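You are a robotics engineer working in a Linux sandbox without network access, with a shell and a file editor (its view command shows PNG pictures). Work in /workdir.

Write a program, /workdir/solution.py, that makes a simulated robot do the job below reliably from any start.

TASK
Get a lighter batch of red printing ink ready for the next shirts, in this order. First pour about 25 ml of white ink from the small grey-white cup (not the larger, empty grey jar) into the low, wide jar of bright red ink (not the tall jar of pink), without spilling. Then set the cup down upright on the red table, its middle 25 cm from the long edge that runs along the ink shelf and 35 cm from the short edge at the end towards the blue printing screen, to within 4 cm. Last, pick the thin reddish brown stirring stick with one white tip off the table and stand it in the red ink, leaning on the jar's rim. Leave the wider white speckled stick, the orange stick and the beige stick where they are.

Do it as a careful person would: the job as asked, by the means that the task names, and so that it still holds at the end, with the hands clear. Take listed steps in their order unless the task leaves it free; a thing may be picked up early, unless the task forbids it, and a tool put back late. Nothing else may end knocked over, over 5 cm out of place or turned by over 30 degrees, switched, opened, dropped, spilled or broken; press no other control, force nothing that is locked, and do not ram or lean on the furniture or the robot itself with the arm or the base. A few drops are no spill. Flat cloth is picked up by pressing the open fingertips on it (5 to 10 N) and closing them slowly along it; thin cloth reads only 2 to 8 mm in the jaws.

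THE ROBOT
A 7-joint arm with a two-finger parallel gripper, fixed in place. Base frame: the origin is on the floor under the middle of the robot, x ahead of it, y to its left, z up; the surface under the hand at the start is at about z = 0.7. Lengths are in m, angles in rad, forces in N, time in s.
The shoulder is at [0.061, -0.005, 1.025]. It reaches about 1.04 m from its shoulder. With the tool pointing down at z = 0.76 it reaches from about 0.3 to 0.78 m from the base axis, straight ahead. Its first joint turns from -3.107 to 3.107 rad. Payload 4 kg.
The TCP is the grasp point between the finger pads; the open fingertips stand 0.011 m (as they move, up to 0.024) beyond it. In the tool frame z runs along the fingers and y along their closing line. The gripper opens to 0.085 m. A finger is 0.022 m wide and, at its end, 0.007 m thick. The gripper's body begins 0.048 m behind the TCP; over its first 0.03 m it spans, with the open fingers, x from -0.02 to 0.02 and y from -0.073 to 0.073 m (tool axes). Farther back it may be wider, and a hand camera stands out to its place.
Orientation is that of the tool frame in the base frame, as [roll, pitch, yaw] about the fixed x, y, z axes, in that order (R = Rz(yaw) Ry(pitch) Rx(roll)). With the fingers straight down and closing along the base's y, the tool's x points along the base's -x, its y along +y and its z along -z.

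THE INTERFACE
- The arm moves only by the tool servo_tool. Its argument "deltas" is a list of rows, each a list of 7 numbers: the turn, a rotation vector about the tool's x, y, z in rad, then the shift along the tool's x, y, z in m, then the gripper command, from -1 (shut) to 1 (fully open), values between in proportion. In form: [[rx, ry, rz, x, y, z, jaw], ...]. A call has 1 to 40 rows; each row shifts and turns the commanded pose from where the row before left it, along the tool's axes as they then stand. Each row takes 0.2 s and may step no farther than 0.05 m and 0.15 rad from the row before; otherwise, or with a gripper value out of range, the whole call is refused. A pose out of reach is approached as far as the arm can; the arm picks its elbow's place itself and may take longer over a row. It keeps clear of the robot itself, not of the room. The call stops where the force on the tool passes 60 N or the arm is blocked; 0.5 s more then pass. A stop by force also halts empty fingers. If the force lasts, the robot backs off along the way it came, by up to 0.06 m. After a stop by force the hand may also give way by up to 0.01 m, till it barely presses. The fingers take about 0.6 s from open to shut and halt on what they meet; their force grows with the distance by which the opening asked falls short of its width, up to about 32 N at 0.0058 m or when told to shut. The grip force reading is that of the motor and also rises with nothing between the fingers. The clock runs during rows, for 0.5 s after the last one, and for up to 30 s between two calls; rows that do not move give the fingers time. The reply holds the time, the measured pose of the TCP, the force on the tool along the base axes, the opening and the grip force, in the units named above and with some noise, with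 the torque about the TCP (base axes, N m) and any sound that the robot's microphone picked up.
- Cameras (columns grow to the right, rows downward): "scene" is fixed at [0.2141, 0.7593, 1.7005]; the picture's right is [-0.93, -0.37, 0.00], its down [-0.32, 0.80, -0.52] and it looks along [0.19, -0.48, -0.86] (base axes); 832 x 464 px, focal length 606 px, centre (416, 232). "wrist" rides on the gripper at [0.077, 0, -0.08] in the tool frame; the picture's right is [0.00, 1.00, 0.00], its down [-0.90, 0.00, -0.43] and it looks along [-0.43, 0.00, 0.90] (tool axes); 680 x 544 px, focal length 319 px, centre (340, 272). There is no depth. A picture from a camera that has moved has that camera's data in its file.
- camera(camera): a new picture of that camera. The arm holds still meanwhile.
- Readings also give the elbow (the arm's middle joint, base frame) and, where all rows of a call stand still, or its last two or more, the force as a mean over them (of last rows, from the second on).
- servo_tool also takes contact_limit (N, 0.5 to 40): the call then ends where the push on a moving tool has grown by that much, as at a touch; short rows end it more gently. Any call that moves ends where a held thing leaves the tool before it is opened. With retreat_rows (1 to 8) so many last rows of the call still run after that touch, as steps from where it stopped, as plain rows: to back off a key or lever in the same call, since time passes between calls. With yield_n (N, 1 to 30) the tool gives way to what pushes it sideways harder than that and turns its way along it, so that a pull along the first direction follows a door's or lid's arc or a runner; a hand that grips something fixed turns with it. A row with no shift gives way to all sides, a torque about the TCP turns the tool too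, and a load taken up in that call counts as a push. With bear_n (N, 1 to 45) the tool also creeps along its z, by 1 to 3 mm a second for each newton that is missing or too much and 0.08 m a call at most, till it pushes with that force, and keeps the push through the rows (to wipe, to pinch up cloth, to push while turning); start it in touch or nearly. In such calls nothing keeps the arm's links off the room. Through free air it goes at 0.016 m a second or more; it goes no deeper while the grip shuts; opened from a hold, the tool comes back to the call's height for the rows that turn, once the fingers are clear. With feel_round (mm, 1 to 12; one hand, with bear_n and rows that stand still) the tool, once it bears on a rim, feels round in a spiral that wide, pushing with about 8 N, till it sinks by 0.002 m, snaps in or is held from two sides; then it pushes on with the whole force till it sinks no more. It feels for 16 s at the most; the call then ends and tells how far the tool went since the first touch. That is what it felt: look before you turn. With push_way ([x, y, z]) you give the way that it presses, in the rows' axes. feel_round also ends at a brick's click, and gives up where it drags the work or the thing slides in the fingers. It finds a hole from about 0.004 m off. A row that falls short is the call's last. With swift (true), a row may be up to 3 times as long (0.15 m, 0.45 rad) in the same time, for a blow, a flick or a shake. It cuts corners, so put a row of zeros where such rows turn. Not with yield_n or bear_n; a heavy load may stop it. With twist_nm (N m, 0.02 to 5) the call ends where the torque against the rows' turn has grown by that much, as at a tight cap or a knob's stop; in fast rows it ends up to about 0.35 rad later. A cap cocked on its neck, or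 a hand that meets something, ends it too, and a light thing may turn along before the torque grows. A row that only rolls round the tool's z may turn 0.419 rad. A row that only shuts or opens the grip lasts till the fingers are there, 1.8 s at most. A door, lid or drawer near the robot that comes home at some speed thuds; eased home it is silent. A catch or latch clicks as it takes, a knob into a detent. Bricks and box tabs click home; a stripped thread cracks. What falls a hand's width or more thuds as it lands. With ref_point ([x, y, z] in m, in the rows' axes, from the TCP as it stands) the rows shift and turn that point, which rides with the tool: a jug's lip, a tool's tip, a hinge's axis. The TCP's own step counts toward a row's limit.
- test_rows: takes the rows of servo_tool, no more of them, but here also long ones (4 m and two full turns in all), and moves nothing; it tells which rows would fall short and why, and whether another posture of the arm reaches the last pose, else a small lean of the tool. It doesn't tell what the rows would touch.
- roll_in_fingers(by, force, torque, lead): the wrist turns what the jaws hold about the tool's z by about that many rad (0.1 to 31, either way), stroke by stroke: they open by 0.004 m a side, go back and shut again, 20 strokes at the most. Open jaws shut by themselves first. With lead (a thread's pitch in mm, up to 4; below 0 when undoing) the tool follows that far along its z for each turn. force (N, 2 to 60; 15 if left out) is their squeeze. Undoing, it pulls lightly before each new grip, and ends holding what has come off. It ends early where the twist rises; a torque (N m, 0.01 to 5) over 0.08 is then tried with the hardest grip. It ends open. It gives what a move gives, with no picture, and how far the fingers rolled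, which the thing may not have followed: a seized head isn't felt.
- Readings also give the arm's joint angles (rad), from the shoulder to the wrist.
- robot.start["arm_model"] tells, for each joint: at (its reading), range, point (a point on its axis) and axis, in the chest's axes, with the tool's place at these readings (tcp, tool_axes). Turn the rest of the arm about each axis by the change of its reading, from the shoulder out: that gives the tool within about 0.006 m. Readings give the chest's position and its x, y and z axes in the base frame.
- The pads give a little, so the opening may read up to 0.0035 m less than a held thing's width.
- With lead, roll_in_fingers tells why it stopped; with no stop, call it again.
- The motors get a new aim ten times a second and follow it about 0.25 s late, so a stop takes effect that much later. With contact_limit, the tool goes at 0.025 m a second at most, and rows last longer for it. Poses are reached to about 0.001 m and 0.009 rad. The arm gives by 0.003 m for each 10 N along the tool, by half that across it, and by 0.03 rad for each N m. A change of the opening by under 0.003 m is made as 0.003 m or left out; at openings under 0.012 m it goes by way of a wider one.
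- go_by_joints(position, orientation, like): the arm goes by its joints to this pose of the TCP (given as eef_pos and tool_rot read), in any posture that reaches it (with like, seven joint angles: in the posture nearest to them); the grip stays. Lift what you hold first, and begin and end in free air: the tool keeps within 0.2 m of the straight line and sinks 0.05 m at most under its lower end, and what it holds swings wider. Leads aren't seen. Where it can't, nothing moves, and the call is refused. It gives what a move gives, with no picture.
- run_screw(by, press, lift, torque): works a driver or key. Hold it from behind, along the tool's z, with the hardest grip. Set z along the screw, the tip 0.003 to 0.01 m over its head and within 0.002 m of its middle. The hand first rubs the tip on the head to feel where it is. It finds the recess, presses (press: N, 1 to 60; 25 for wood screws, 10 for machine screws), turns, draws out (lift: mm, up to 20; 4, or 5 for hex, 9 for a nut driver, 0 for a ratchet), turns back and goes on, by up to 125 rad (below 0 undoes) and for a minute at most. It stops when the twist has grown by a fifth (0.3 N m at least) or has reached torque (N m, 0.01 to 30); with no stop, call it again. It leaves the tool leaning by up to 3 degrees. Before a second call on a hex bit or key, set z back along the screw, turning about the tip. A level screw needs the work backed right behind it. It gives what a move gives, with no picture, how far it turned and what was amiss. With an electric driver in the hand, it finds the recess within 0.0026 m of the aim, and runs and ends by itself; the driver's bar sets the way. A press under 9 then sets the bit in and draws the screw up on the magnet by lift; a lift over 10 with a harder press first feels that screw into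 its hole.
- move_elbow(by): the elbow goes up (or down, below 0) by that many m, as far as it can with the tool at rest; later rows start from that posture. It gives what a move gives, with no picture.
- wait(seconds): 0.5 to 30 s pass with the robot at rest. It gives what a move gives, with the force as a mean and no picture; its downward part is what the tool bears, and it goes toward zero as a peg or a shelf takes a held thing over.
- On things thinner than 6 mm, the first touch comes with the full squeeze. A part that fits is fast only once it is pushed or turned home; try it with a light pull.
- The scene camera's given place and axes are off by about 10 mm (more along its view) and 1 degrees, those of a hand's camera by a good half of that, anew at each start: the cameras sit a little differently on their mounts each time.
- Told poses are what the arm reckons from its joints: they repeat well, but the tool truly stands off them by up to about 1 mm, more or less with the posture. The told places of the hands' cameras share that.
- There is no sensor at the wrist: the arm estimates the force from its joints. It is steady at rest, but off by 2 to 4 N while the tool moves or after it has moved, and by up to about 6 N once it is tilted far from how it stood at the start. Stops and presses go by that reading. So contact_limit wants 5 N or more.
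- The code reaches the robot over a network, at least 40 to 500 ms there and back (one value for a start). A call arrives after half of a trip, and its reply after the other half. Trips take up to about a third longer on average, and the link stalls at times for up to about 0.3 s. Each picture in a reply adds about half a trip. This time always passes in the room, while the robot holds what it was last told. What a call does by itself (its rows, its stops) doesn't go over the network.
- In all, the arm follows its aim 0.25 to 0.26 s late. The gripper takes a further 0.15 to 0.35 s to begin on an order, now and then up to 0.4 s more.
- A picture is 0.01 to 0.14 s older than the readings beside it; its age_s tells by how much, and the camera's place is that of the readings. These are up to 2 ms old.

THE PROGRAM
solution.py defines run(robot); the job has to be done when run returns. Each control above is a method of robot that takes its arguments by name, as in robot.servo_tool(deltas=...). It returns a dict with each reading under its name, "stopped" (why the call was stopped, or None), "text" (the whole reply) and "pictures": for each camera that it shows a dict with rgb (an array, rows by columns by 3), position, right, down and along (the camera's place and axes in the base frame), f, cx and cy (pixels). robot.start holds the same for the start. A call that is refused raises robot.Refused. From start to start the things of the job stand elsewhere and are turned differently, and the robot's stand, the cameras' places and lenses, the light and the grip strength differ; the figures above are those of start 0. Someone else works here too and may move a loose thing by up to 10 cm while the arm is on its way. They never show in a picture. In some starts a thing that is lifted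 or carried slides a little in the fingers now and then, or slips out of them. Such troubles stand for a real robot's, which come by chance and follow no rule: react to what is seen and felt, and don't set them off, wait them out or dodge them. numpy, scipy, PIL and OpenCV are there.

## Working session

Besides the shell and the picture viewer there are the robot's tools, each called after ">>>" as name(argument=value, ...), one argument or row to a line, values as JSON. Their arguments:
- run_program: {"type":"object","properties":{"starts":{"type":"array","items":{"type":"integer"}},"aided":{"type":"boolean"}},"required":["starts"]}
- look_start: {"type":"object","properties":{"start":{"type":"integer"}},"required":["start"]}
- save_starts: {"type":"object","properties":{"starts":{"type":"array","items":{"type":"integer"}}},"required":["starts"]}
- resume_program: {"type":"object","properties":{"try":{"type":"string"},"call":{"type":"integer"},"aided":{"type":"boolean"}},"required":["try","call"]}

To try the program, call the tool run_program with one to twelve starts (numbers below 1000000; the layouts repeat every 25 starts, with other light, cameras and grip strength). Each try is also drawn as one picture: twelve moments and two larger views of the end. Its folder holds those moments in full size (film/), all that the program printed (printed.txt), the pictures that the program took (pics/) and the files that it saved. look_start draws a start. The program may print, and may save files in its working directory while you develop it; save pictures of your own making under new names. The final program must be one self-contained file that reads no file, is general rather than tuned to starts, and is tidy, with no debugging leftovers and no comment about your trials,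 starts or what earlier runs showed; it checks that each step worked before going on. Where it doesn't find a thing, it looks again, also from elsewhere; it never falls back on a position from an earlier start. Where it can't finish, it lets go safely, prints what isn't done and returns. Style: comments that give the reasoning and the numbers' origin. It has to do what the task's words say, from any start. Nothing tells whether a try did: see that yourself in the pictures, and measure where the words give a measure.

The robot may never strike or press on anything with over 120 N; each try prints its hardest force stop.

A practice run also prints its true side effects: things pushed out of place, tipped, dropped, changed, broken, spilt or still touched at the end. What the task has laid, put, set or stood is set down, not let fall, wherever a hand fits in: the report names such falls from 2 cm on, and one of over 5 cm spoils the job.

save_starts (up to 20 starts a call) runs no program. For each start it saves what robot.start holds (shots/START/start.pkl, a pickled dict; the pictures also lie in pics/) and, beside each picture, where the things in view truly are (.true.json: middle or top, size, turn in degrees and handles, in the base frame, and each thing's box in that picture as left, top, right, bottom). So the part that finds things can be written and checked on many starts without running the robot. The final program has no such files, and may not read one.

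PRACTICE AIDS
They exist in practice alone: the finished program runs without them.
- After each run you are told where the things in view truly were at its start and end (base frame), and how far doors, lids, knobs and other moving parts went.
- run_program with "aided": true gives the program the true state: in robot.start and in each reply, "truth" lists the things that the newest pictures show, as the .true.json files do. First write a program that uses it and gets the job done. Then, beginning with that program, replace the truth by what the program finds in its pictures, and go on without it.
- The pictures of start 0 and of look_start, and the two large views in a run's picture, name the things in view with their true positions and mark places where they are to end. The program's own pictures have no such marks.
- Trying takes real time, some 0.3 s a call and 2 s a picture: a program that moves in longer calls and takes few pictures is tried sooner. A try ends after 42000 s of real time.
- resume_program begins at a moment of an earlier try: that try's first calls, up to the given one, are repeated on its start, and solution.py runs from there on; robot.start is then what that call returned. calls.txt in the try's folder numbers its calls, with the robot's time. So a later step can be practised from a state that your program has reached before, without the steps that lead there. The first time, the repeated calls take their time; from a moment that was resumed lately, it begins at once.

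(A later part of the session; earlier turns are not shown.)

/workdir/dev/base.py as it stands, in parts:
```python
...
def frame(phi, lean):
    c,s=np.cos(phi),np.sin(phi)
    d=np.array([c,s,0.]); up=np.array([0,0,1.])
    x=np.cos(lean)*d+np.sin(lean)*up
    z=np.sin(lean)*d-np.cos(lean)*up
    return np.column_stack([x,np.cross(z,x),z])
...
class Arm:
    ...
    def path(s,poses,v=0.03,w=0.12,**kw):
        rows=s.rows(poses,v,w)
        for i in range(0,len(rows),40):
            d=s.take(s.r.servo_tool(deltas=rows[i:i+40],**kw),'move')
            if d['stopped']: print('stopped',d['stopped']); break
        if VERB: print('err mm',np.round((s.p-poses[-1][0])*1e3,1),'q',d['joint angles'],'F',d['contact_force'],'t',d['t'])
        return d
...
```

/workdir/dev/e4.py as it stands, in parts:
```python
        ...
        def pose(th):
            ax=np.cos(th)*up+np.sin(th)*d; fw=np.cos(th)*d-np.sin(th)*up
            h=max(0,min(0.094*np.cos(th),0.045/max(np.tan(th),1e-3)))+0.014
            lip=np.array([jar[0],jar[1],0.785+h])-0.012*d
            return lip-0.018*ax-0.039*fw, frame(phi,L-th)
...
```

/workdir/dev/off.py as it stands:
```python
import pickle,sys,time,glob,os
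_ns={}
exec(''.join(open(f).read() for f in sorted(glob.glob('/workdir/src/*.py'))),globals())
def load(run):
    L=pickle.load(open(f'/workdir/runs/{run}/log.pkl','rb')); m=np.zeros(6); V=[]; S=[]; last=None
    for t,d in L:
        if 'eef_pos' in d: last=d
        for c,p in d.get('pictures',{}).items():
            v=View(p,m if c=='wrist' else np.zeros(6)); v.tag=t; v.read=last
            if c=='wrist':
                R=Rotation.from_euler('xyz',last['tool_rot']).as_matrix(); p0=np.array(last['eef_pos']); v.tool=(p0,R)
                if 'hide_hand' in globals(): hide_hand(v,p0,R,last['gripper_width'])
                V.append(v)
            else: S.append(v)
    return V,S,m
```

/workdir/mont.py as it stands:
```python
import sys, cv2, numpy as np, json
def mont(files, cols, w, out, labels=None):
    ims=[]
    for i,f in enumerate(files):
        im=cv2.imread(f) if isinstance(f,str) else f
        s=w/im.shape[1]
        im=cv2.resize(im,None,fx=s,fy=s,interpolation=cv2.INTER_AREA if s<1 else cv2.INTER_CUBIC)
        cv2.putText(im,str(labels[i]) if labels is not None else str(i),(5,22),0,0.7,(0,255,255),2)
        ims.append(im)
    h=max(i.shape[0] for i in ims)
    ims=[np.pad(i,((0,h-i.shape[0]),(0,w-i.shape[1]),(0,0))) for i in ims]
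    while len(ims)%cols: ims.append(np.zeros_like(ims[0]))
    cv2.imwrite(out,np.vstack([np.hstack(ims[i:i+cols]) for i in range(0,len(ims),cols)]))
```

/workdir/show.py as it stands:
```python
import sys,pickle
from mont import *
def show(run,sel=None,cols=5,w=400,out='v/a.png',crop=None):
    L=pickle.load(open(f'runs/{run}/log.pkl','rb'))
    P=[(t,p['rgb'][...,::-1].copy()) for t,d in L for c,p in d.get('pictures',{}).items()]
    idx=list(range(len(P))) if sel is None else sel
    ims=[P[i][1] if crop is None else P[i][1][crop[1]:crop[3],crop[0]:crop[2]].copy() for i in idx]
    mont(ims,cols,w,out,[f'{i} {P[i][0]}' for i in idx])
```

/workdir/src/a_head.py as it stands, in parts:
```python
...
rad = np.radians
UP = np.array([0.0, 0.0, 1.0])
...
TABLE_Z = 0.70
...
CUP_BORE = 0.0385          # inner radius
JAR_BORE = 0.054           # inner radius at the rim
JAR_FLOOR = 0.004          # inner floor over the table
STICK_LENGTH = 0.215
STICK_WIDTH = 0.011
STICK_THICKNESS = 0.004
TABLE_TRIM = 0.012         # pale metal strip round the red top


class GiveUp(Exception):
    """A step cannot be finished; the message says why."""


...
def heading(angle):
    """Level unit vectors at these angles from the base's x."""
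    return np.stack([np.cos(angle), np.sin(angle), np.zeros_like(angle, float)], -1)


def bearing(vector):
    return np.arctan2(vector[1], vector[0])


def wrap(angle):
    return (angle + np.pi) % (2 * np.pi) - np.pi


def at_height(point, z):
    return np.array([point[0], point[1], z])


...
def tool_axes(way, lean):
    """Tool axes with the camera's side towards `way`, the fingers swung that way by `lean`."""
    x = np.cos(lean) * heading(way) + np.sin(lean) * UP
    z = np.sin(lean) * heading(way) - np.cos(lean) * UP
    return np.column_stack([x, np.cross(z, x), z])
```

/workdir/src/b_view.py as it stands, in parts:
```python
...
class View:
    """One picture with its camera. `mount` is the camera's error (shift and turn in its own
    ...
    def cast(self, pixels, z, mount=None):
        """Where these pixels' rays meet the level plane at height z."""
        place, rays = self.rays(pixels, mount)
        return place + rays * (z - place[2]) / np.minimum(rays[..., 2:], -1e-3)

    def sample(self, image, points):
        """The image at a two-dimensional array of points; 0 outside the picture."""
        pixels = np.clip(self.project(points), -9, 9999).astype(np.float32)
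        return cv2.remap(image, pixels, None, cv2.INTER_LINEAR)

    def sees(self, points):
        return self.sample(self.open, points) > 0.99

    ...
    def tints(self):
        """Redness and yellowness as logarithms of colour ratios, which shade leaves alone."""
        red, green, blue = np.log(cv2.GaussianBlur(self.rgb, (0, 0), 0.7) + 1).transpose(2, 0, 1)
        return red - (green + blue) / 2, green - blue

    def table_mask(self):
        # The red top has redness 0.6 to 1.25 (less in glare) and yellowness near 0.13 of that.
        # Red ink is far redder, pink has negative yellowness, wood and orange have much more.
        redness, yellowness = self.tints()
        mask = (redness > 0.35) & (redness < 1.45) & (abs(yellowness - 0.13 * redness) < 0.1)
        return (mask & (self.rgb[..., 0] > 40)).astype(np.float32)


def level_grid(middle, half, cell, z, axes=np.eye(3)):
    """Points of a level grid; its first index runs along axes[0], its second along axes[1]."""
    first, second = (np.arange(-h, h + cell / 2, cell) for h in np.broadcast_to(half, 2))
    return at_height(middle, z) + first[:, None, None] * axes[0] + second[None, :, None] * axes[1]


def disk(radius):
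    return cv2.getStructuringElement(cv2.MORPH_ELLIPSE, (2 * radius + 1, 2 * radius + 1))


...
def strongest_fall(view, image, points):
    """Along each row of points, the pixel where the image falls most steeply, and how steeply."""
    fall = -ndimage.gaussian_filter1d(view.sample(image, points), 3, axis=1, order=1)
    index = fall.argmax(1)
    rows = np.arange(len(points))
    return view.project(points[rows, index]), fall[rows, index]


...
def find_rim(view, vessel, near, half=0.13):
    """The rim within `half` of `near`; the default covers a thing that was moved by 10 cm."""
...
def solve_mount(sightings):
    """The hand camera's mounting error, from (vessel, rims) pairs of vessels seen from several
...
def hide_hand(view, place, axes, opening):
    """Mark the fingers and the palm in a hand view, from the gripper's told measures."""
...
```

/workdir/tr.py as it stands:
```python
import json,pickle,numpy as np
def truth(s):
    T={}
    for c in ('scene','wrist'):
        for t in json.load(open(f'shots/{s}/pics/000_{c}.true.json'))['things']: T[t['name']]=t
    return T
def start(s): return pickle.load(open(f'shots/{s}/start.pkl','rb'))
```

View /workdir/v/a.png

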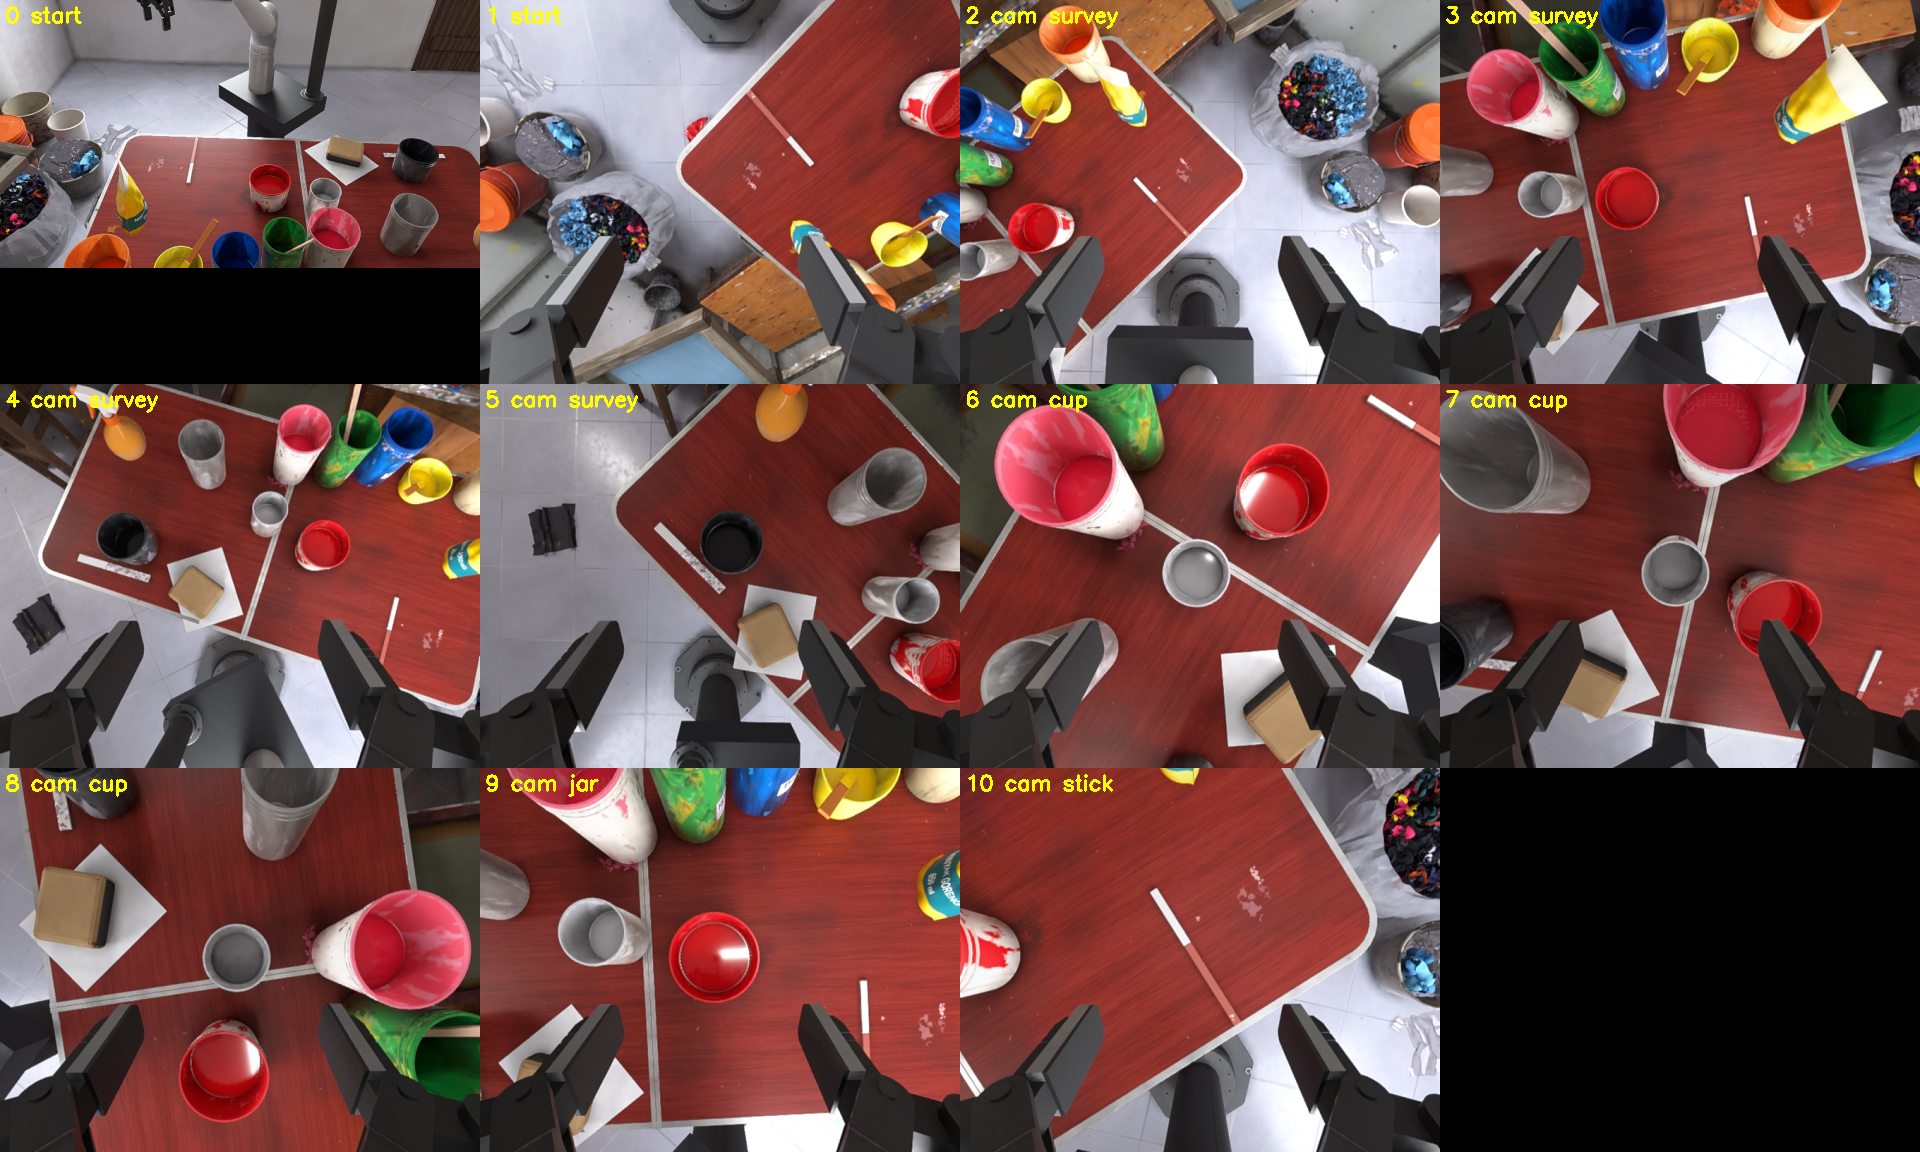

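```bash
cd /workdir && cat > t8.py <<'E'
import sys; sys.path.insert(0,'dev')
from off import *
from tr import *
from mont import mont
s=start(0); print({k:(v if k not in('pictures','text','arm_model') else '..') for k,v in s.items()})
am=s['arm_model']; print(am if not isinstance(am,dict) else {k:v for k,v in am.items()})
for i in range(13):
    s=start(i); p=s['eef_pos']; print(i,p,s['tool_rot'],'az',round(bearing(p),2),s['joint angles'])
ims=[]
for run in ('007_start1','007_start8'):
    V,S,m=load(run); T=pickle.load(open(f'runs/{run}/truth.pkl','rb'))
    sight=[(ves,[r for r in [find_rim(v,ves,at_height(tr,0.7+ves.height)) for v in V] if r]) for ves,tr in ((CUP,T['cup']),(JAR,T['jar']))]
    m[:]=solve_mount(sight)[0]
    for v in (V[1],V[2]):
        g=level_grid(T['O']+0.25*T['U']+0.1*T['V'],(0.4,0.35),0.001,0.7,(-T['V'],T['U']))
        im=v.sample(v.rgb,g)[...,::-1].astype(np.uint8).copy()
        for u in (0.13,0.46,0.48): im[::4,int(round((u+0.1)*1000))]=(0,255,0)
        for w in (0.39,0.14,-0.222): im[int(round((0.5-w)*1000)),::4]=(0,255,0)
        ims.append(im)
mont(ims,4,500,'v/a.png')
E
python t8.py
```

```text
{'stopped': None, 'text': '..', 't': 0.0, 'eef_pos': [0.4005, 0.2258, 1.0801], 'tool_rot': [3.142, 0.0, 3.142], 'contact_force': [0.0, 0.0, 0.0], 'wrist_torque': [0.0, 0.0, 0.0], 'gripper_width': 0.0851, 'gripper_force': 0.1, 'joint angles': [0.239, 0.267, -0.459, 1.468, 0.119, 1.435, 2.442], 'elbow': [0.1659, 0.0199, 1.4311], 'chest position': [-0.0001, 0.0001, 1.0248], 'chest axes': [[1.0, 0.0004, 0.0], [-0.0004, 1.0, 0.0], [0.0, 0.0, 1.0]], 'pictures': '..', 'arm_model': '..'}
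{'at': [0.23946, 0.26669, -0.4585, 1.4673, 0.11798, 1.43466, 2.44206], 'range': [[-3.05433, 3.05433], [-2.19911, 2.19911], [-3.05433, 3.05433], [0.03491, 2.53073], [-3.05433, 3.05433], [-2.04204, 2.04204], [-3.05433, 3.05433]], 'point': [[0.06, 0.0, -0.1284], [0.0613, -0.0052, 0.0], [0.1166, 0.0017, 0.2029], [0.1665, 0.0198, 0.4066], [0.3205, 0.1577, 0.3792], [0.4006, 0.2254, 0.3649], [0.4006, 0.2256, 0.1974]], 'axis': [[0.0, 0.0, 1.0], [-0.2371, 0.9715, 0.0], [-0.256, -0.0625, -0.9647], [-0.6274, 0.7699, 0.1166], [-0.758, -0.6381, 0.1353], [-0.6441, 0.765, 0.0], [-0.0004, -0.0003, 1.0]], 'slides': [False, False, False, False, False, False, False], 'tcp': [0.4006, 0.2257, 0.0554], 'tool_axes': [[-1.0, -0.0002, -0.0004], [-0.0002, 1.0, 0.0003], [0.0004, 0.0003, -1.0]]}
0 [0.4005, 0.2258, 1.0801] [3.142, 0.0, 3.142] az 0.51 [0.239, 0.267, -0.459, 1.468, 0.119, 1.435, 2.442]
1 [0.459, -0.0294, 1.1129] [3.14, 0.002, 3.141] az -0.06 [2.164, -0.728, 1.356, 1.44, 0.733, 1.81, 2.475]
2 [0.4062, 0.2794, 1.1076] [3.142, 0.0, 3.141] az 0.6 [0.625, 0.319, -0.077, 1.276, 0.024, 1.548, 2.443]
3 [0.4228, 0.1806, 1.0841] [3.14, 0.0, 3.136] az 0.4 [0.047, 0.269, -0.552, 1.464, 0.14, 1.449, 2.538]
4 [0.4618, -0.1215, 1.0233] [-3.141, 0.0, 3.142] az -0.26 [0.356, 0.37, 0.922, 1.613, -0.304, 1.311, -2.531]
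5 [0.2397, 0.3562, 1.0233] [-3.141, 0.0, 3.14] az 0.98 [1.068, 0.244, -0.042, 1.653, 0.01, 1.244, 2.03]
6 [0.4475, -0.3082, 1.062] [-3.14, 0.0, -3.141] az -0.6 [-0.44, 0.456, 0.393, 1.239, -0.169, 1.477, -2.33]
7 [0.4533, -0.0786, 1.112] [-3.142, 0.002, -3.14] az -0.17 [0.061, 0.206, 0.339, 1.421, -0.068, 1.524, -2.866]
8 [0.4323, 0.157, 1.0757] [3.142, 0.0, -3.141] az 0.35 [-0.339, 0.401, -1.086, 1.482, 0.356, 1.471, 2.393]
9 [0.4579, 0.0443, 1.0796] [3.142, 0.0, 3.141] az 0.1 [-0.74, 0.681, -1.607, 1.48, 0.684, 1.663, 2.34]
10 [0.4589, 0.0301, 1.1196] [-3.141, 0.0, -3.141] az 0.07 [-0.757, 0.559, -1.484, 1.363, 0.562, 1.7, 2.513]
11 [0.3019, 0.2946, 1.1185] [3.14, 0.002, -3.14] az 0.77 [0.873, 0.159, -0.007, 1.45, 0.0, 1.529, 2.262]
12 [0.3062, 0.3432, 1.0407] [-3.141, 0.0, 3.142] az 0.84 [0.927, 0.284, -0.024, 1.538, 0.007, 1.318, 2.189]
```

View /workdir/v/a.png

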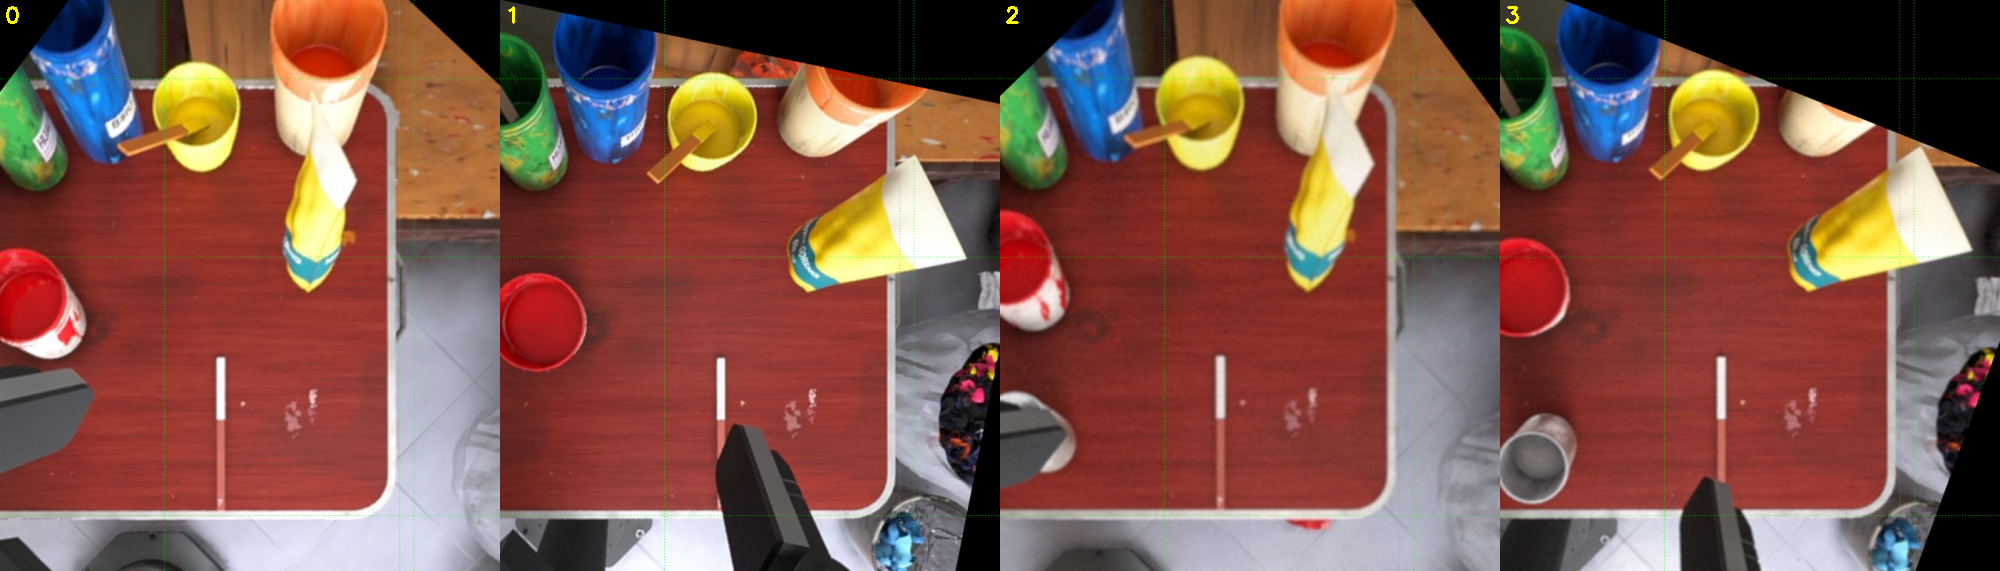

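```bash
cd /workdir && python -c "
from show import *
show('005_start0',[2,3,4,19,21,24,25,26,27],3,600)
"
```

```text
(no output)
```

View /workdir/v/a.png

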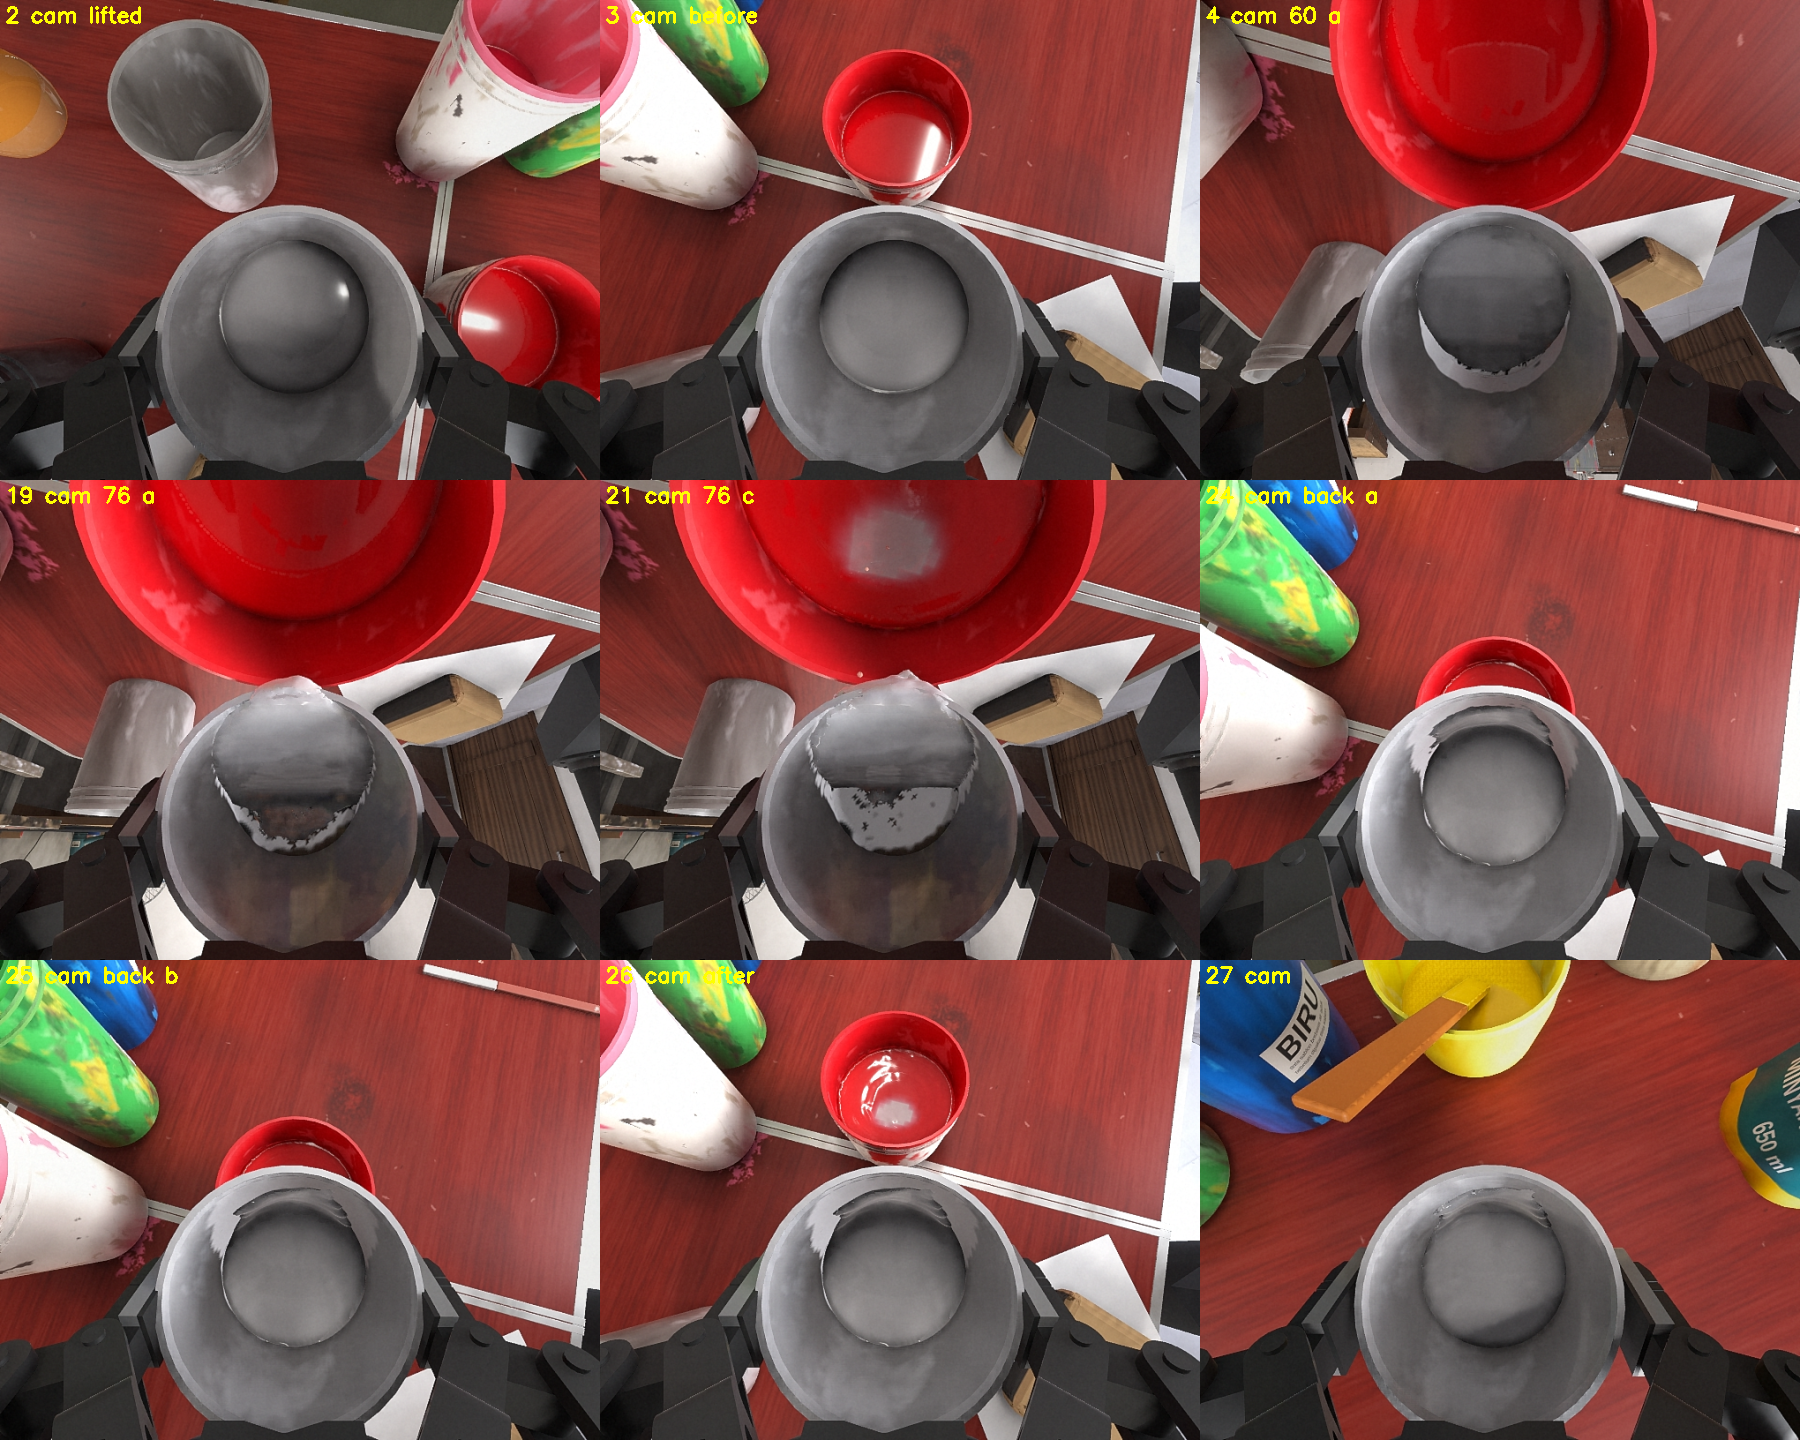

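```bash
cd /workdir && df -h . | tail -1 && cat > t9.py <<'E'
from tr import *
for i in range(13):
    T=truth(i); c=np.array(T['white mixing cup']['centre']); j=np.array(T['red ink jar']['centre']); tb=T['folding table']
    y=np.radians(tb['yaw']); U=np.array([np.cos(y),np.sin(y),0]); V=np.array([-np.sin(y),np.cos(y),0]); O=np.array(tb['top']); g=O+.13*U+.14*V
    f=lambda p:(round(float(np.hypot(*p[:2])),2),int(np.degrees(np.arctan2(p[1],p[0]))))
    print(i,tb['yaw'],'base',np.round([-O@U,-O@V],2),'cup',f(c),np.round([(c-O)@U,(c-O)@V],2),'jar',f(j),np.round([(j-O)@U,(j-O)@V],2),'goal',f(g),'stickgrip',f(O+.21*U-.16*V))
E
python t9.py
```

```text
/dev/vda        252G  1.8G   80G   3% /
0 -45.0 base [-0.15 -0.52] cup (0.59, 56) [-0.27  0.05] jar (0.59, 40) [-0.1   0.07] goal (0.72, 22) stickgrip (0.51, 0)
1 -45.0 base [-0.05 -0.52] cup (0.62, 56) [-0.17  0.09] jar (0.57, 42) [-0.03  0.05] goal (0.68, 29) stickgrip (0.44, 9)
2 -45.0 base [-0.2  -0.62] cup (0.59, 45) [-0.2  -0.03] jar (0.74, 32) [-0.05  0.11] goal (0.83, 21) stickgrip (0.62, 3)
3 -90.0 base [-0.15 -0.47] cup (0.35, -1) [-0.14 -0.12] jar (0.52, -11) [-0.05  0.04] goal (0.67, -24) stickgrip (0.48, -49)
4 -45.0 base [-0.2  -0.67] cup (0.78, 43) [-0.18  0.11] jar (0.8, 31) [-0.01  0.1 ] goal (0.87, 22) stickgrip (0.65, 6)
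5 -45.0 base [-0.05 -0.52] cup (0.42, 50) [-0.09 -0.1 ] jar (0.61, 43) [-0.03  0.09] goal (0.68, 29) stickgrip (0.44, 9)
6 -90.0 base [-0.1  -0.47] cup (0.61, 12) [-0.23  0.12] jar (0.5, -7) [-0.03  0.03] goal (0.65, -20) stickgrip (0.44, -45)
7 -45.0 base [-0.15 -0.52] cup (0.52, 48) [-0.18 -0.  ] jar (0.63, 33) [-0.02  0.09] goal (0.72, 22) stickgrip (0.51, 0)
8 -45.0 base [-0.15 -0.52] cup (0.42, 28) [-0.03 -0.12] jar (0.61, 35) [-0.05  0.09] goal (0.72, 22) stickgrip (0.51, 0)
9 -45.0 base [-0.   -0.52] cup (0.66, 58) [-0.15  0.12] jar (0.62, 47) [-0.02  0.1 ] goal (0.67, 33) stickgrip (0.42, 14)
10 -45.0 base [-0.15 -0.52] cup (0.59, 61) [-0.32  0.05] jar (0.6, 39) [-0.09  0.08] goal (0.72, 22) stickgrip (0.51, 0)
11 -45.0 base [-0.1  -0.57] cup (0.51, 51) [-0.16 -0.06] jar (0.69, 37) [-0.01  0.12] goal (0.75, 27) stickgrip (0.51, 7)
12 -45.0 base [-0.   -0.57] cup (0.65, 61) [-0.19  0.06] jar (0.64, 44) [0.   0.07] goal (0.72, 34) stickgrip (0.46, 17)
```

```bash
cd /workdir && python - <<'E'
import re
p='src/a_head.py'; s=open(p).read()
s=s.replace('''STICK_LENGTH = 0.215
''','''CUP_DEPTH = 0.09           # inner floor under the rim
STICK_LENGTH = 0.215
STICK_TIP = 0.078          # length of its white part
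''')
s=s.replace('''TABLE_TRIM = 0.012         # pale metal strip round the red top
''','''TABLE_TRIM = 0.012         # pale metal strip round the red top
TABLE_HANDLE = 0.013       # the carrying handle widens the outline at a short edge
''')
s=s.replace('''

class GiveUp''','''
Pose = namedtuple("Pose", "place axes")      # axes: a frame's x, y and z as columns


class GiveUp''')
s+='''

def turn(rotation_vector):
    return Rotation.from_rotvec(rotation_vector).as_matrix()


def tipped(towards, angle):
    """The turn that tips an upright thing over towards this bearing."""
    return turn(angle * heading(towards + np.pi / 2))


def shifted(pose, shift):
    return Pose(pose.place + shift, pose.axes)


def relative(pose, frame):
    """`pose` as seen from `frame`."""
    return Pose((pose.place - frame.place) @ frame.axes, frame.axes.T @ pose.axes)


def between(poses, step, angle):
    """The path through these poses, after the first, in steps of at most this length and angle."""
    path = []
    for start, end in zip(poses, poses[1:]):
        shift = end.place - start.place
        twist = Rotation.from_matrix(end.axes @ start.axes.T).as_rotvec()
        count = int(max(np.linalg.norm(shift) / step, np.linalg.norm(twist) / angle) - 1e-6) + 1
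        path += [Pose(start.place + share * shift, turn(share * twist) @ start.axes)
                 for share in np.arange(1, count + 1) / count]
    return path
'''
open(p,'w').write(s)
E
cat > src/c_sense.py <<'E'


# ---------------------------------------------------------------- the cup in the hand

def trace_ink(view, rim):
    """The middle of the ink's surface in the upright cup under the camera; None if unclear.
    The ink meets the wall in a thin dark line, a circle whose size in the picture gives its depth."""
    outward = heading(rad(np.arange(0, 360, 4.0)))
    image = np.log(cv2.GaussianBlur(view.rgb.mean(-1), (0, 0), 1) + 20)

    def edge_strength(depth):
        middles = level_grid(rim, 0.01, 0.0005, rim[2] - depth).reshape(-1, 1, 3)
        rise = (view.sample(image, middles + (CUP_BORE + 0.0007) * outward)
                - view.sample(image, middles + (CUP_BORE - 0.0007) * outward))
        score = np.tanh(rise / 0.1).mean(1)
        return score.max(), middles[score.argmax(), 0]

    _, middle = max(map(edge_strength, np.arange(0.015, CUP_DEPTH, 0.001)), key=lambda e: e[0])
    points = middle + (CUP_BORE + np.linspace(-0.0015, 0.0015, 31))[:, None] * outward[:, None]
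    pixels, _ = strongest_fall(view, -image, points)

    def misses(c):
        return np.linalg.norm((view.cast(pixels, c[2]) - c)[:, :2], axis=1) - CUP_BORE

    middle = least_squares(misses, middle, loss="cauchy", f_scale=0.0002, x_scale=0.001).x
    return middle if np.mean(abs(misses(middle)) < 0.0004) > 0.45 else None


def brim_tilt(ml):
    """The tilt at which this much of a runny liquid would just reach the cup's lip."""
    across = np.linspace(-CUP_BORE, CUP_BORE, 201)
    tilts = rad(np.arange(89, 0, -0.5))
    depths = np.maximum(CUP_DEPTH - np.outer(np.tan(tilts), CUP_BORE - across), 0)
    volumes = depths @ (2 * np.sqrt(CUP_BORE ** 2 - across ** 2)) * (across[1] - across[0])
    return np.interp(ml, volumes * 1e6, tilts)


# ---------------------------------------------------------------- the stick

def strip_contrast(view, starts, ends):
    """For each strip from start to end, how much more green it reflects than its two sides
    (a log ratio), and its redness. The reddish brown wood is twice as green as the table."""
    starts, ends = np.atleast_2d(starts, ends)
    points = starts[:, None] + np.linspace(0, 1, 25)[:, None] * (ends - starts)[:, None]
    across = np.cross(ends - starts, UP)[:, None]
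    across *= STICK_WIDTH / np.linalg.norm(across, axis=-1, keepdims=True)
    green = np.log(cv2.GaussianBlur(view.rgb[..., 1], (0, 0), 0.7) + 10)
    left, inner_left, inner_right, right = (view.sample(green, points + share * across)
                                            for share in (-0.85, -0.2, 0.2, 0.85))
    contrast = np.minimum(inner_left, inner_right) - np.maximum(left, right)
    return (np.median(contrast * view.sees(points), axis=1),
            np.median(view.sample(view.tints()[0], points), axis=1))


def looks_brown(contrast, redness):
    return (contrast > 0.12) & (redness > 0.3) & (redness < 1.1)


def find_stick(view, middle, half, axes=np.eye(3)):
    """The stick lying on the table, as a frame at the end of its white tip with x pointing out
    of that end; None if unseen. The speckled stick is twice as wide and has no brown part."""
    cell, top = 0.001, TABLE_Z + STICK_THICKNESS
    grid = level_grid(middle, half, cell, top, axes)
    green = view.sample(view.rgb[..., 1], grid)
    pale = (green > 120) & (view.sample(view.tints()[0], grid) < 0.22) & view.sees(grid)
    labels, _ = ndimage.label(pale)
    for label, box in enumerate(ndimage.find_objects(labels), 1):
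        points = grid[box][labels[box] == label]
        if not 0.5 < len(points) * cell ** 2 / (STICK_TIP * STICK_WIDTH) < 1.5:
            continue
        centre = points.mean(0)
        line = np.linalg.eigh(np.cov(points.T))[1][:, -1]
        if abs(np.ptp(points @ line) - STICK_TIP) > 0.012:
            continue
        for way in (bearing(line), bearing(-line)):
            tip = centre + np.ptp(points @ line) / 2 * heading(way)
            # The brown part has to carry on behind the white; it also sharpens the direction.
            ways = way + rad(np.arange(-4, 4.1, 0.25))
            contrast, redness = strip_contrast(view, centre - 0.05 * heading(ways),
                                               centre - 0.14 * heading(ways))
            if looks_brown(contrast, redness).any():
                way = np.average(ways, weights=np.maximum(contrast - contrast.max() / 2, 0))
                return Pose(at_height(tip, TABLE_Z), turn(way * UP))
    return None


def stick_leans_in(view, rim):
    """Whether a brown strip rises out of the jar's mouth and over its rim, on any side."""
    side, skew = (a.ravel() for a in np.meshgrid(rad(np.arange(0, 360, 2.0)),
                                                 rad(np.arange(-30, 31, 4.0))))
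    rest = rim + JAR_BORE * heading(side) + STICK_THICKNESS * UP
    rising = np.cos(STICK_SLOPE) * heading(side + skew) + np.sin(STICK_SLOPE) * UP
    inner = strip_contrast(view, rest - 0.04 * rising, rest - 0.005 * rising)
    outer = strip_contrast(view, rest + 0.01 * rising, rest + 0.07 * rising)
    return bool(((inner[0] > 0.12) & (abs(outer[0]) > 0.1) & looks_brown(1, outer[1])).any())


# ---------------------------------------------------------------- free space

class Room:
    """How far points are from the things on the table. A spot is free if some picture shows
    the red top behind it; what no picture clears counts as taken, if anything stands near."""

    CELL = 0.01
    TALLEST = 0.25

    def __init__(self, table, views, left_out):
        flat = level_grid(table.middle, table.half + 0.15, self.CELL, TABLE_Z, table.axes)
        heights = np.arange(0, 0.45, self.CELL)
        low = heights < self.TALLEST
        spots = flat.reshape(-1, 1, 3) + heights[low, None] * UP
        free = np.zeros(spots.shape[:2], bool)
        for view in views:
            red = cv2.medianBlur((view.table_mask() > 0).astype(np.uint8), 5)
            margin = view.sample(cv2.distanceTransform(red, cv2.DIST_L2, 3), spots)
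            place, axes = view.pose()
            free |= margin * ((spots - place) @ axes[:, 2]) / view.focal > self.CELL / 2
        taken = ~free.reshape(*flat.shape[:2], -1)
        for middle, radius in left_out:
            taken[np.linalg.norm((flat - middle)[..., :2], axis=-1) < radius + 0.02] = False
        # Feet under 5 cm across are paint, the hinge strip or a stick. Sticks that stand in
        # jars reach out by up to 8 cm.
        offsets = (flat - table.middle) @ table.axes.T
        feet = taken[..., 0] & (abs(offsets) < table.half - 0.02).all(-1)
        near = cv2.dilate(cv2.morphologyEx(feet.astype(np.uint8), cv2.MORPH_OPEN, disk(2)), disk(8))
        solid = np.zeros((*flat.shape[:2], len(heights)), bool)
        solid[..., low] = taken & (near[..., None] > 0)
        solid[offsets[..., 1] > table.half[1]] = True        # the shelf's side
        self.distance = ndimage.distance_transform_edt(~solid) * self.CELL
        self.corner, self.axes = flat[0, 0], np.vstack([table.axes, UP])

    def gap(self, points):
        cells = (points - self.corner) @ self.axes.T / self.CELL
        return ndimage.map_coordinates(self.distance, np.moveaxis(cells, -1, 0), order=1,
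                                       mode="nearest")


def vessel_gap(points, vessel, rim):
    beside = np.linalg.norm((points - rim)[..., :2], axis=-1) - vessel.radius
    return np.hypot(np.maximum(beside, 0), np.maximum(points[..., 2] - rim[2], 0))
E
cat > src/d_arm.py <<'E'


# ---------------------------------------------------------------- the arm

# The hand, its camera and the wrist as balls (x, y, z, radius) in the tool's frame.
HAND = np.array(
    [(x, side * y, z, r) for side in (-1, 1) for x, y, z, r in (
        (0, 0.047, 0, 0.013), (0, 0.048, -0.018, 0.014), (0, 0.054, -0.04, 0.02),
        (0, 0.05, -0.065, 0.025), (0.058, 0.028, -0.16, 0.03))]
    + [(0, 0, -0.08, 0.036), (0, 0, -0.115, 0.042), (0.08, 0, -0.09, 0.033), (0.055, 0, -0.125, 0.03)]
    + [(0, 0, z, 0.05) for z in (-0.16, -0.21, -0.26, -0.31)])
CAMERA = np.array([0.077, 0, -0.08])
CAMERA_LEAN = rad(25.5)        # the camera looks straight down when the tool leans by this much
FULL_OPENING = 0.085


class Arm:
    """Moves the tool along poses of the base frame, and takes the hand's pictures."""

    def __init__(self, robot):
        self.robot = robot
        self.jaw = 1.0
        self.mount = np.zeros(6)
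        self.read(robot.start)
        model, chest = robot.start["arm_model"], np.array(robot.start["chest position"])
        points = np.array(model["point"])
        self.shoulder = chest + points[1]
        self.hand_length = np.linalg.norm(points[5] - model["tcp"])

    def read(self, reply):
        self.reply = reply
        self.pose = Pose(np.array(reply["eef_pos"]),
                         Rotation.from_euler("xyz", reply["tool_rot"]).as_matrix())
        self.opening = reply["gripper_width"]
        return reply

    def rows(self, poses, step, angle):
        path = [self.pose] + between([self.pose, *poses], step, angle)
        steps = [relative(end, start) for start, end in zip(path, path[1:])]
        return [[*Rotation.from_matrix(s.axes).as_rotvec().tolist(), *s.place.tolist(), self.jaw]
                for s in steps]

    def run_rows(self, rows, **options):
        """True if all rows ran, False if the robot stopped them."""
        for first in range(0, len(rows), 40):
            if self.read(self.robot.servo_tool(deltas=rows[first:first + 40], **options))["stopped"]:
                return False
        return True

    def move(self, poses, step=0.03, angle=0.12):
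        """Move through free air; a row of 0.2 s covers `step` and `angle` at the most."""
        if not self.run_rows(self.rows(poses, step, angle)):
            raise GiveUp(f"the arm was stopped on its way ({self.reply['stopped']})")

    def feel(self, poses, force=10, step=0.01):
        """Move slowly, and stop at a touch; True if there was one. The force reading wanders
        by up to 4 N while the arm moves, so the limit has to lie above that."""
        return not self.run_rows(self.rows(poses, step, 0.05), contact_limit=force)

    def reaches(self, poses):
        rows = self.rows(poses, 1.0, 0.6)
        try:
            return "every row is in reach" in self.robot.test_rows(deltas=rows)["text"]
        except self.robot.Refused:
            return False

    def stretch(self, poses):
        """How far the wrist leaves the range in which the elbow is comfortably bent."""
        spans = np.array([np.linalg.norm(p.place - self.hand_length * p.axes[:, 2] - self.shoulder)
                          for p in poses])
        return max(0, spans.max() - 0.66, 0.33 - spans.min())

    def sweep(self, start, end):
        """Poses from `start` to `end` on an arc round the base. The hand turns so that its
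        camera passes on the far side, because the last joint's stop lies on the near side."""
        azimuths = np.array([bearing(start.place), bearing(end.place)])
        azimuths[1] = azimuths[0] + wrap(azimuths[1] - azimuths[0])
        ways = np.array([bearing(pose.axes[:, 1]) + np.pi / 2 for pose in (start, end)])
        wound = np.array([np.clip(self.reply["joint angles"][6], -1, 1), 0])
        swing = np.diff(azimuths + wound + wrap(ways - azimuths - wound))[0]
        around = azimuths[1] - azimuths[0]
        unswung = Pose(turn(-around * UP) @ end.place, turn(-swing * UP) @ end.axes)
        rest = Rotation.from_matrix(unswung.axes @ start.axes.T).as_rotvec()
        count = int(max(abs(swing), abs(around), np.linalg.norm(rest)) / 0.5) + 1
        return [Pose(turn(s * around * UP) @ (start.place + s * (unswung.place - start.place)),
                     turn(s * swing * UP) @ turn(s * rest) @ start.axes)
                for s in np.arange(count + 1) / count]

    def unwind(self, pose):
        """Go to `pose`, with the elbow up and the wrist's joints near their middles."""
        angles = Rotation.from_matrix(pose.axes).as_euler("xyz")
        for _ in range(2):
            try:
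                self.read(self.robot.go_by_joints(position=pose.place.tolist(), orientation=angles.tolist(),
                                                  like=[float(bearing(pose.place)), 0, 0, 1.5, 0, 1.1, 0]))
                return
            except self.robot.Refused:
                self.move(self.sweep(self.pose, pose))

    def grip(self, opening):
        self.jaw = 2 * opening / FULL_OPENING - 1
        self.run_rows([[0] * 6 + [self.jaw]])
        self.wait(0.5)

    def wait(self, seconds):
        return self.read(self.robot.wait(seconds=seconds))

    def view(self, picture):
        view = View(picture, self.mount)
        hide_hand(view, *self.pose, self.opening)
        return view

    def look(self):
        return self.view(self.robot.camera(camera="wrist")["pictures"]["wrist"])


def looking(target, way, slant, distance):
    """The tool's pose that has the camera look at `target`, `slant` forward of straight down."""
    axes = tool_axes(way, CAMERA_LEAN + slant)
    camera = target + distance * (np.cos(slant) * UP - np.sin(slant) * heading(way))
    return Pose(camera - axes @ CAMERA, axes)
E
python - <<'E'
import pickle
L=pickle.load(open('/workdir/runs/006_start0/log.pkl','rb'))
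for t,d in L[5:30]:
    if 'eef_pos' in d: print(t,d['t'],d['contact_force'],d.get('mean force'),d['wrist_torque'],[k for k in d if k not in ('eef_pos','tool_rot','contact_force','t','wrist_torque','text','stopped','gripper_width','gripper_force','joint angles','elbow','chest position','chest axes','pictures')])
print([d['text'] for t,d in L if d.get('mean force') is not None][0])
E
cat dev/e4.py | sed -n 18,40p
```

```text
move 16.4 [0.0, -2.1, -2.7] None [0.26, 0.04, -0.05] ["joints allow a turn about the tool's z of", 'truth']
move 23.4 [1.7, -0.7, 1.0] None [0.24, 0.36, 0.08] ["joints allow a turn about the tool's z of", 'truth']
weigh 28.2 [1.7, -1.3, 1.3] [1.73, -1.27, 1.26] [0.27, 0.38, 0.1] ['mean force', 'truth']
weigh 33.0 [1.7, -1.3, 1.3] [1.72, -1.26, 1.25] [0.29, 0.37, 0.09] ['mean force', 'truth']
move 35.0 [1.0, -1.8, 0.5] None [0.39, 0.23, 0.25] ["joints allow a turn about the tool's z of", 'truth']
weigh 39.8 [1.0, -1.6, 0.5] [0.98, -1.67, 0.55] [0.4, 0.22, 0.23] ['mean force', 'truth']
weigh 44.5 [1.0, -1.7, 0.6] [0.96, -1.67, 0.58] [0.39, 0.23, 0.25] ['mean force', 'truth']
move 46.5 [0.5, -0.3, -0.4] None [0.22, 0.12, -0.03] ["joints allow a turn about the tool's z of", 'truth']
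weigh 51.3 [0.6, -0.4, -0.4] [0.57, -0.34, -0.39] [0.22, 0.14, -0.03] ['mean force', 'truth']
weigh 56.1 [0.6, -0.4, -0.4] [0.57, -0.38, -0.4] [0.24, 0.13, -0.03] ['mean force', 'truth']
move 58.2 [-0.3, -0.1, -0.3] None [0.06, 0.05, 0.05] ["joints allow a turn about the tool's z of", 'truth']
move 62.8 [0.6, -0.2, -2.4] None [0.04, 0.33, -0.05] ["joints allow a turn about the tool's z of", 'truth']
 65.0 [0.7, 0.1, -2.2] [0.68, 0.03, -2.23] [-0.03, 0.33, -0.06] ['mean force', 'truth']
 66.8 [0.7, 0.0, -2.2] [0.67, 0.03, -2.2] [0.0, 0.33, -0.08] ['mean force', 'truth']
 68.5 [0.6, 0.0, -2.2] [0.67, 0.03, -2.19] [0.0, 0.33, -0.08] ['mean force', 'truth']
 70.3 [0.7, 0.0, -2.2] [0.64, -0.01, -2.21] [0.0, 0.32, -0.06] ['mean force', 'truth']
 72.1 [0.5, -0.1, -2.1] [0.59, -0.06, -2.2] [0.0, 0.31, -0.07] ['mean force', 'truth']
move 76.1 [-0.7, -0.8, -0.8] None [0.1, 0.0, 0.2] ["joints allow a turn about the tool's z of", 'truth']
move 79.0 [1.4, -1.9, -0.7] None [0.34, 0.26, 0.17] ["joints allow a turn about the tool's z of", 'truth']
weigh 83.8 [1.4, -1.7, -0.9] [1.42, -1.72, -0.95] [0.32, 0.22, 0.14] ['mean force', 'truth']
weigh 88.6 [1.4, -1.7, -0.9] [1.43, -1.7, -0.94] [0.3, 0.22, 0.15] ['mean force', 'truth']
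t: 14.0
eef_pos: [0.3201, 0.4928, 0.7765]
tool_rot: [-3.14, -0.604, 0.997]
contact_force: [0.0, -2.0, 0.2]
mean force: [0.36, -1.71, 0.18]
wrist_torque: [0.3, 0.23, 0.11]
gripper_width: 0.0795
gripper_force: 19.0
joint angles: [1.103, 0.756, -0.024, 2.082, -0.274, -0.309, 0.169]
elbow: [0.195, 0.255, 1.3309]
joints allow a turn about the tool's z of: [5.236, -4.712]
chest position: [-0.0001, 0.0001, 1.0248]
chest axes: [[1.0, 0.0, 0.0], [0.0, 1.0, 0.0], [0.0, 0.0, 1.0]]
            return lip-0.018*ax-0.039*fw, frame(phi,L-th)
        p,R=pose(0)
        def weigh(tag):
            a.path([(p-0.09*d+0.03*up,R),(p-0.09*d,R)],v=0.012,w=0.08)
            for k in range(2):
                w=a.take(robot.wait(seconds=4),'weigh'); print(tag,w['mean force'],w['wrist_torque'],w['eef_pos'],w['joint angles'][:4])
        for k in range(3): weigh('w0')
        a.cam(tag='before')
        for t in (64,68,70,72,74,76,78,82):
            a.go(p,R,v=0.02)
            a.path([pose(rad(x)) for x in np.linspace(0,t,20)[1:]],v=0.02,w=0.1)
            a.cam(tag=f'{t} a'); F=[]
            for k in range(5): F.append(a.take(robot.wait(seconds=1))['mean force'][2])
            print(t,F)
            a.cam(tag=f'{t} b')
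            a.path([pose(rad(x)) for x in np.linspace(t,0,15)[1:]],v=0.02,w=0.1)
            weigh(t); a.cam(tag=f'after {t}')
        goal=np.array([0.665,0.269,g[2]]); R=frame(np.arctan2(goal[1],goal[0]),L)
        a.go(goal+0.115*up,R,v=0.015,w=0.08)
        a.go(goal+0.01*up,R,v=0.015)
        a.go(goal-0.004*up,R,v=0.003,contact_limit=6)
        a.grip(1.0); a.cam()
        d=np.array([*R[:2,0],0]); d/=np.linalg.norm(d)
```

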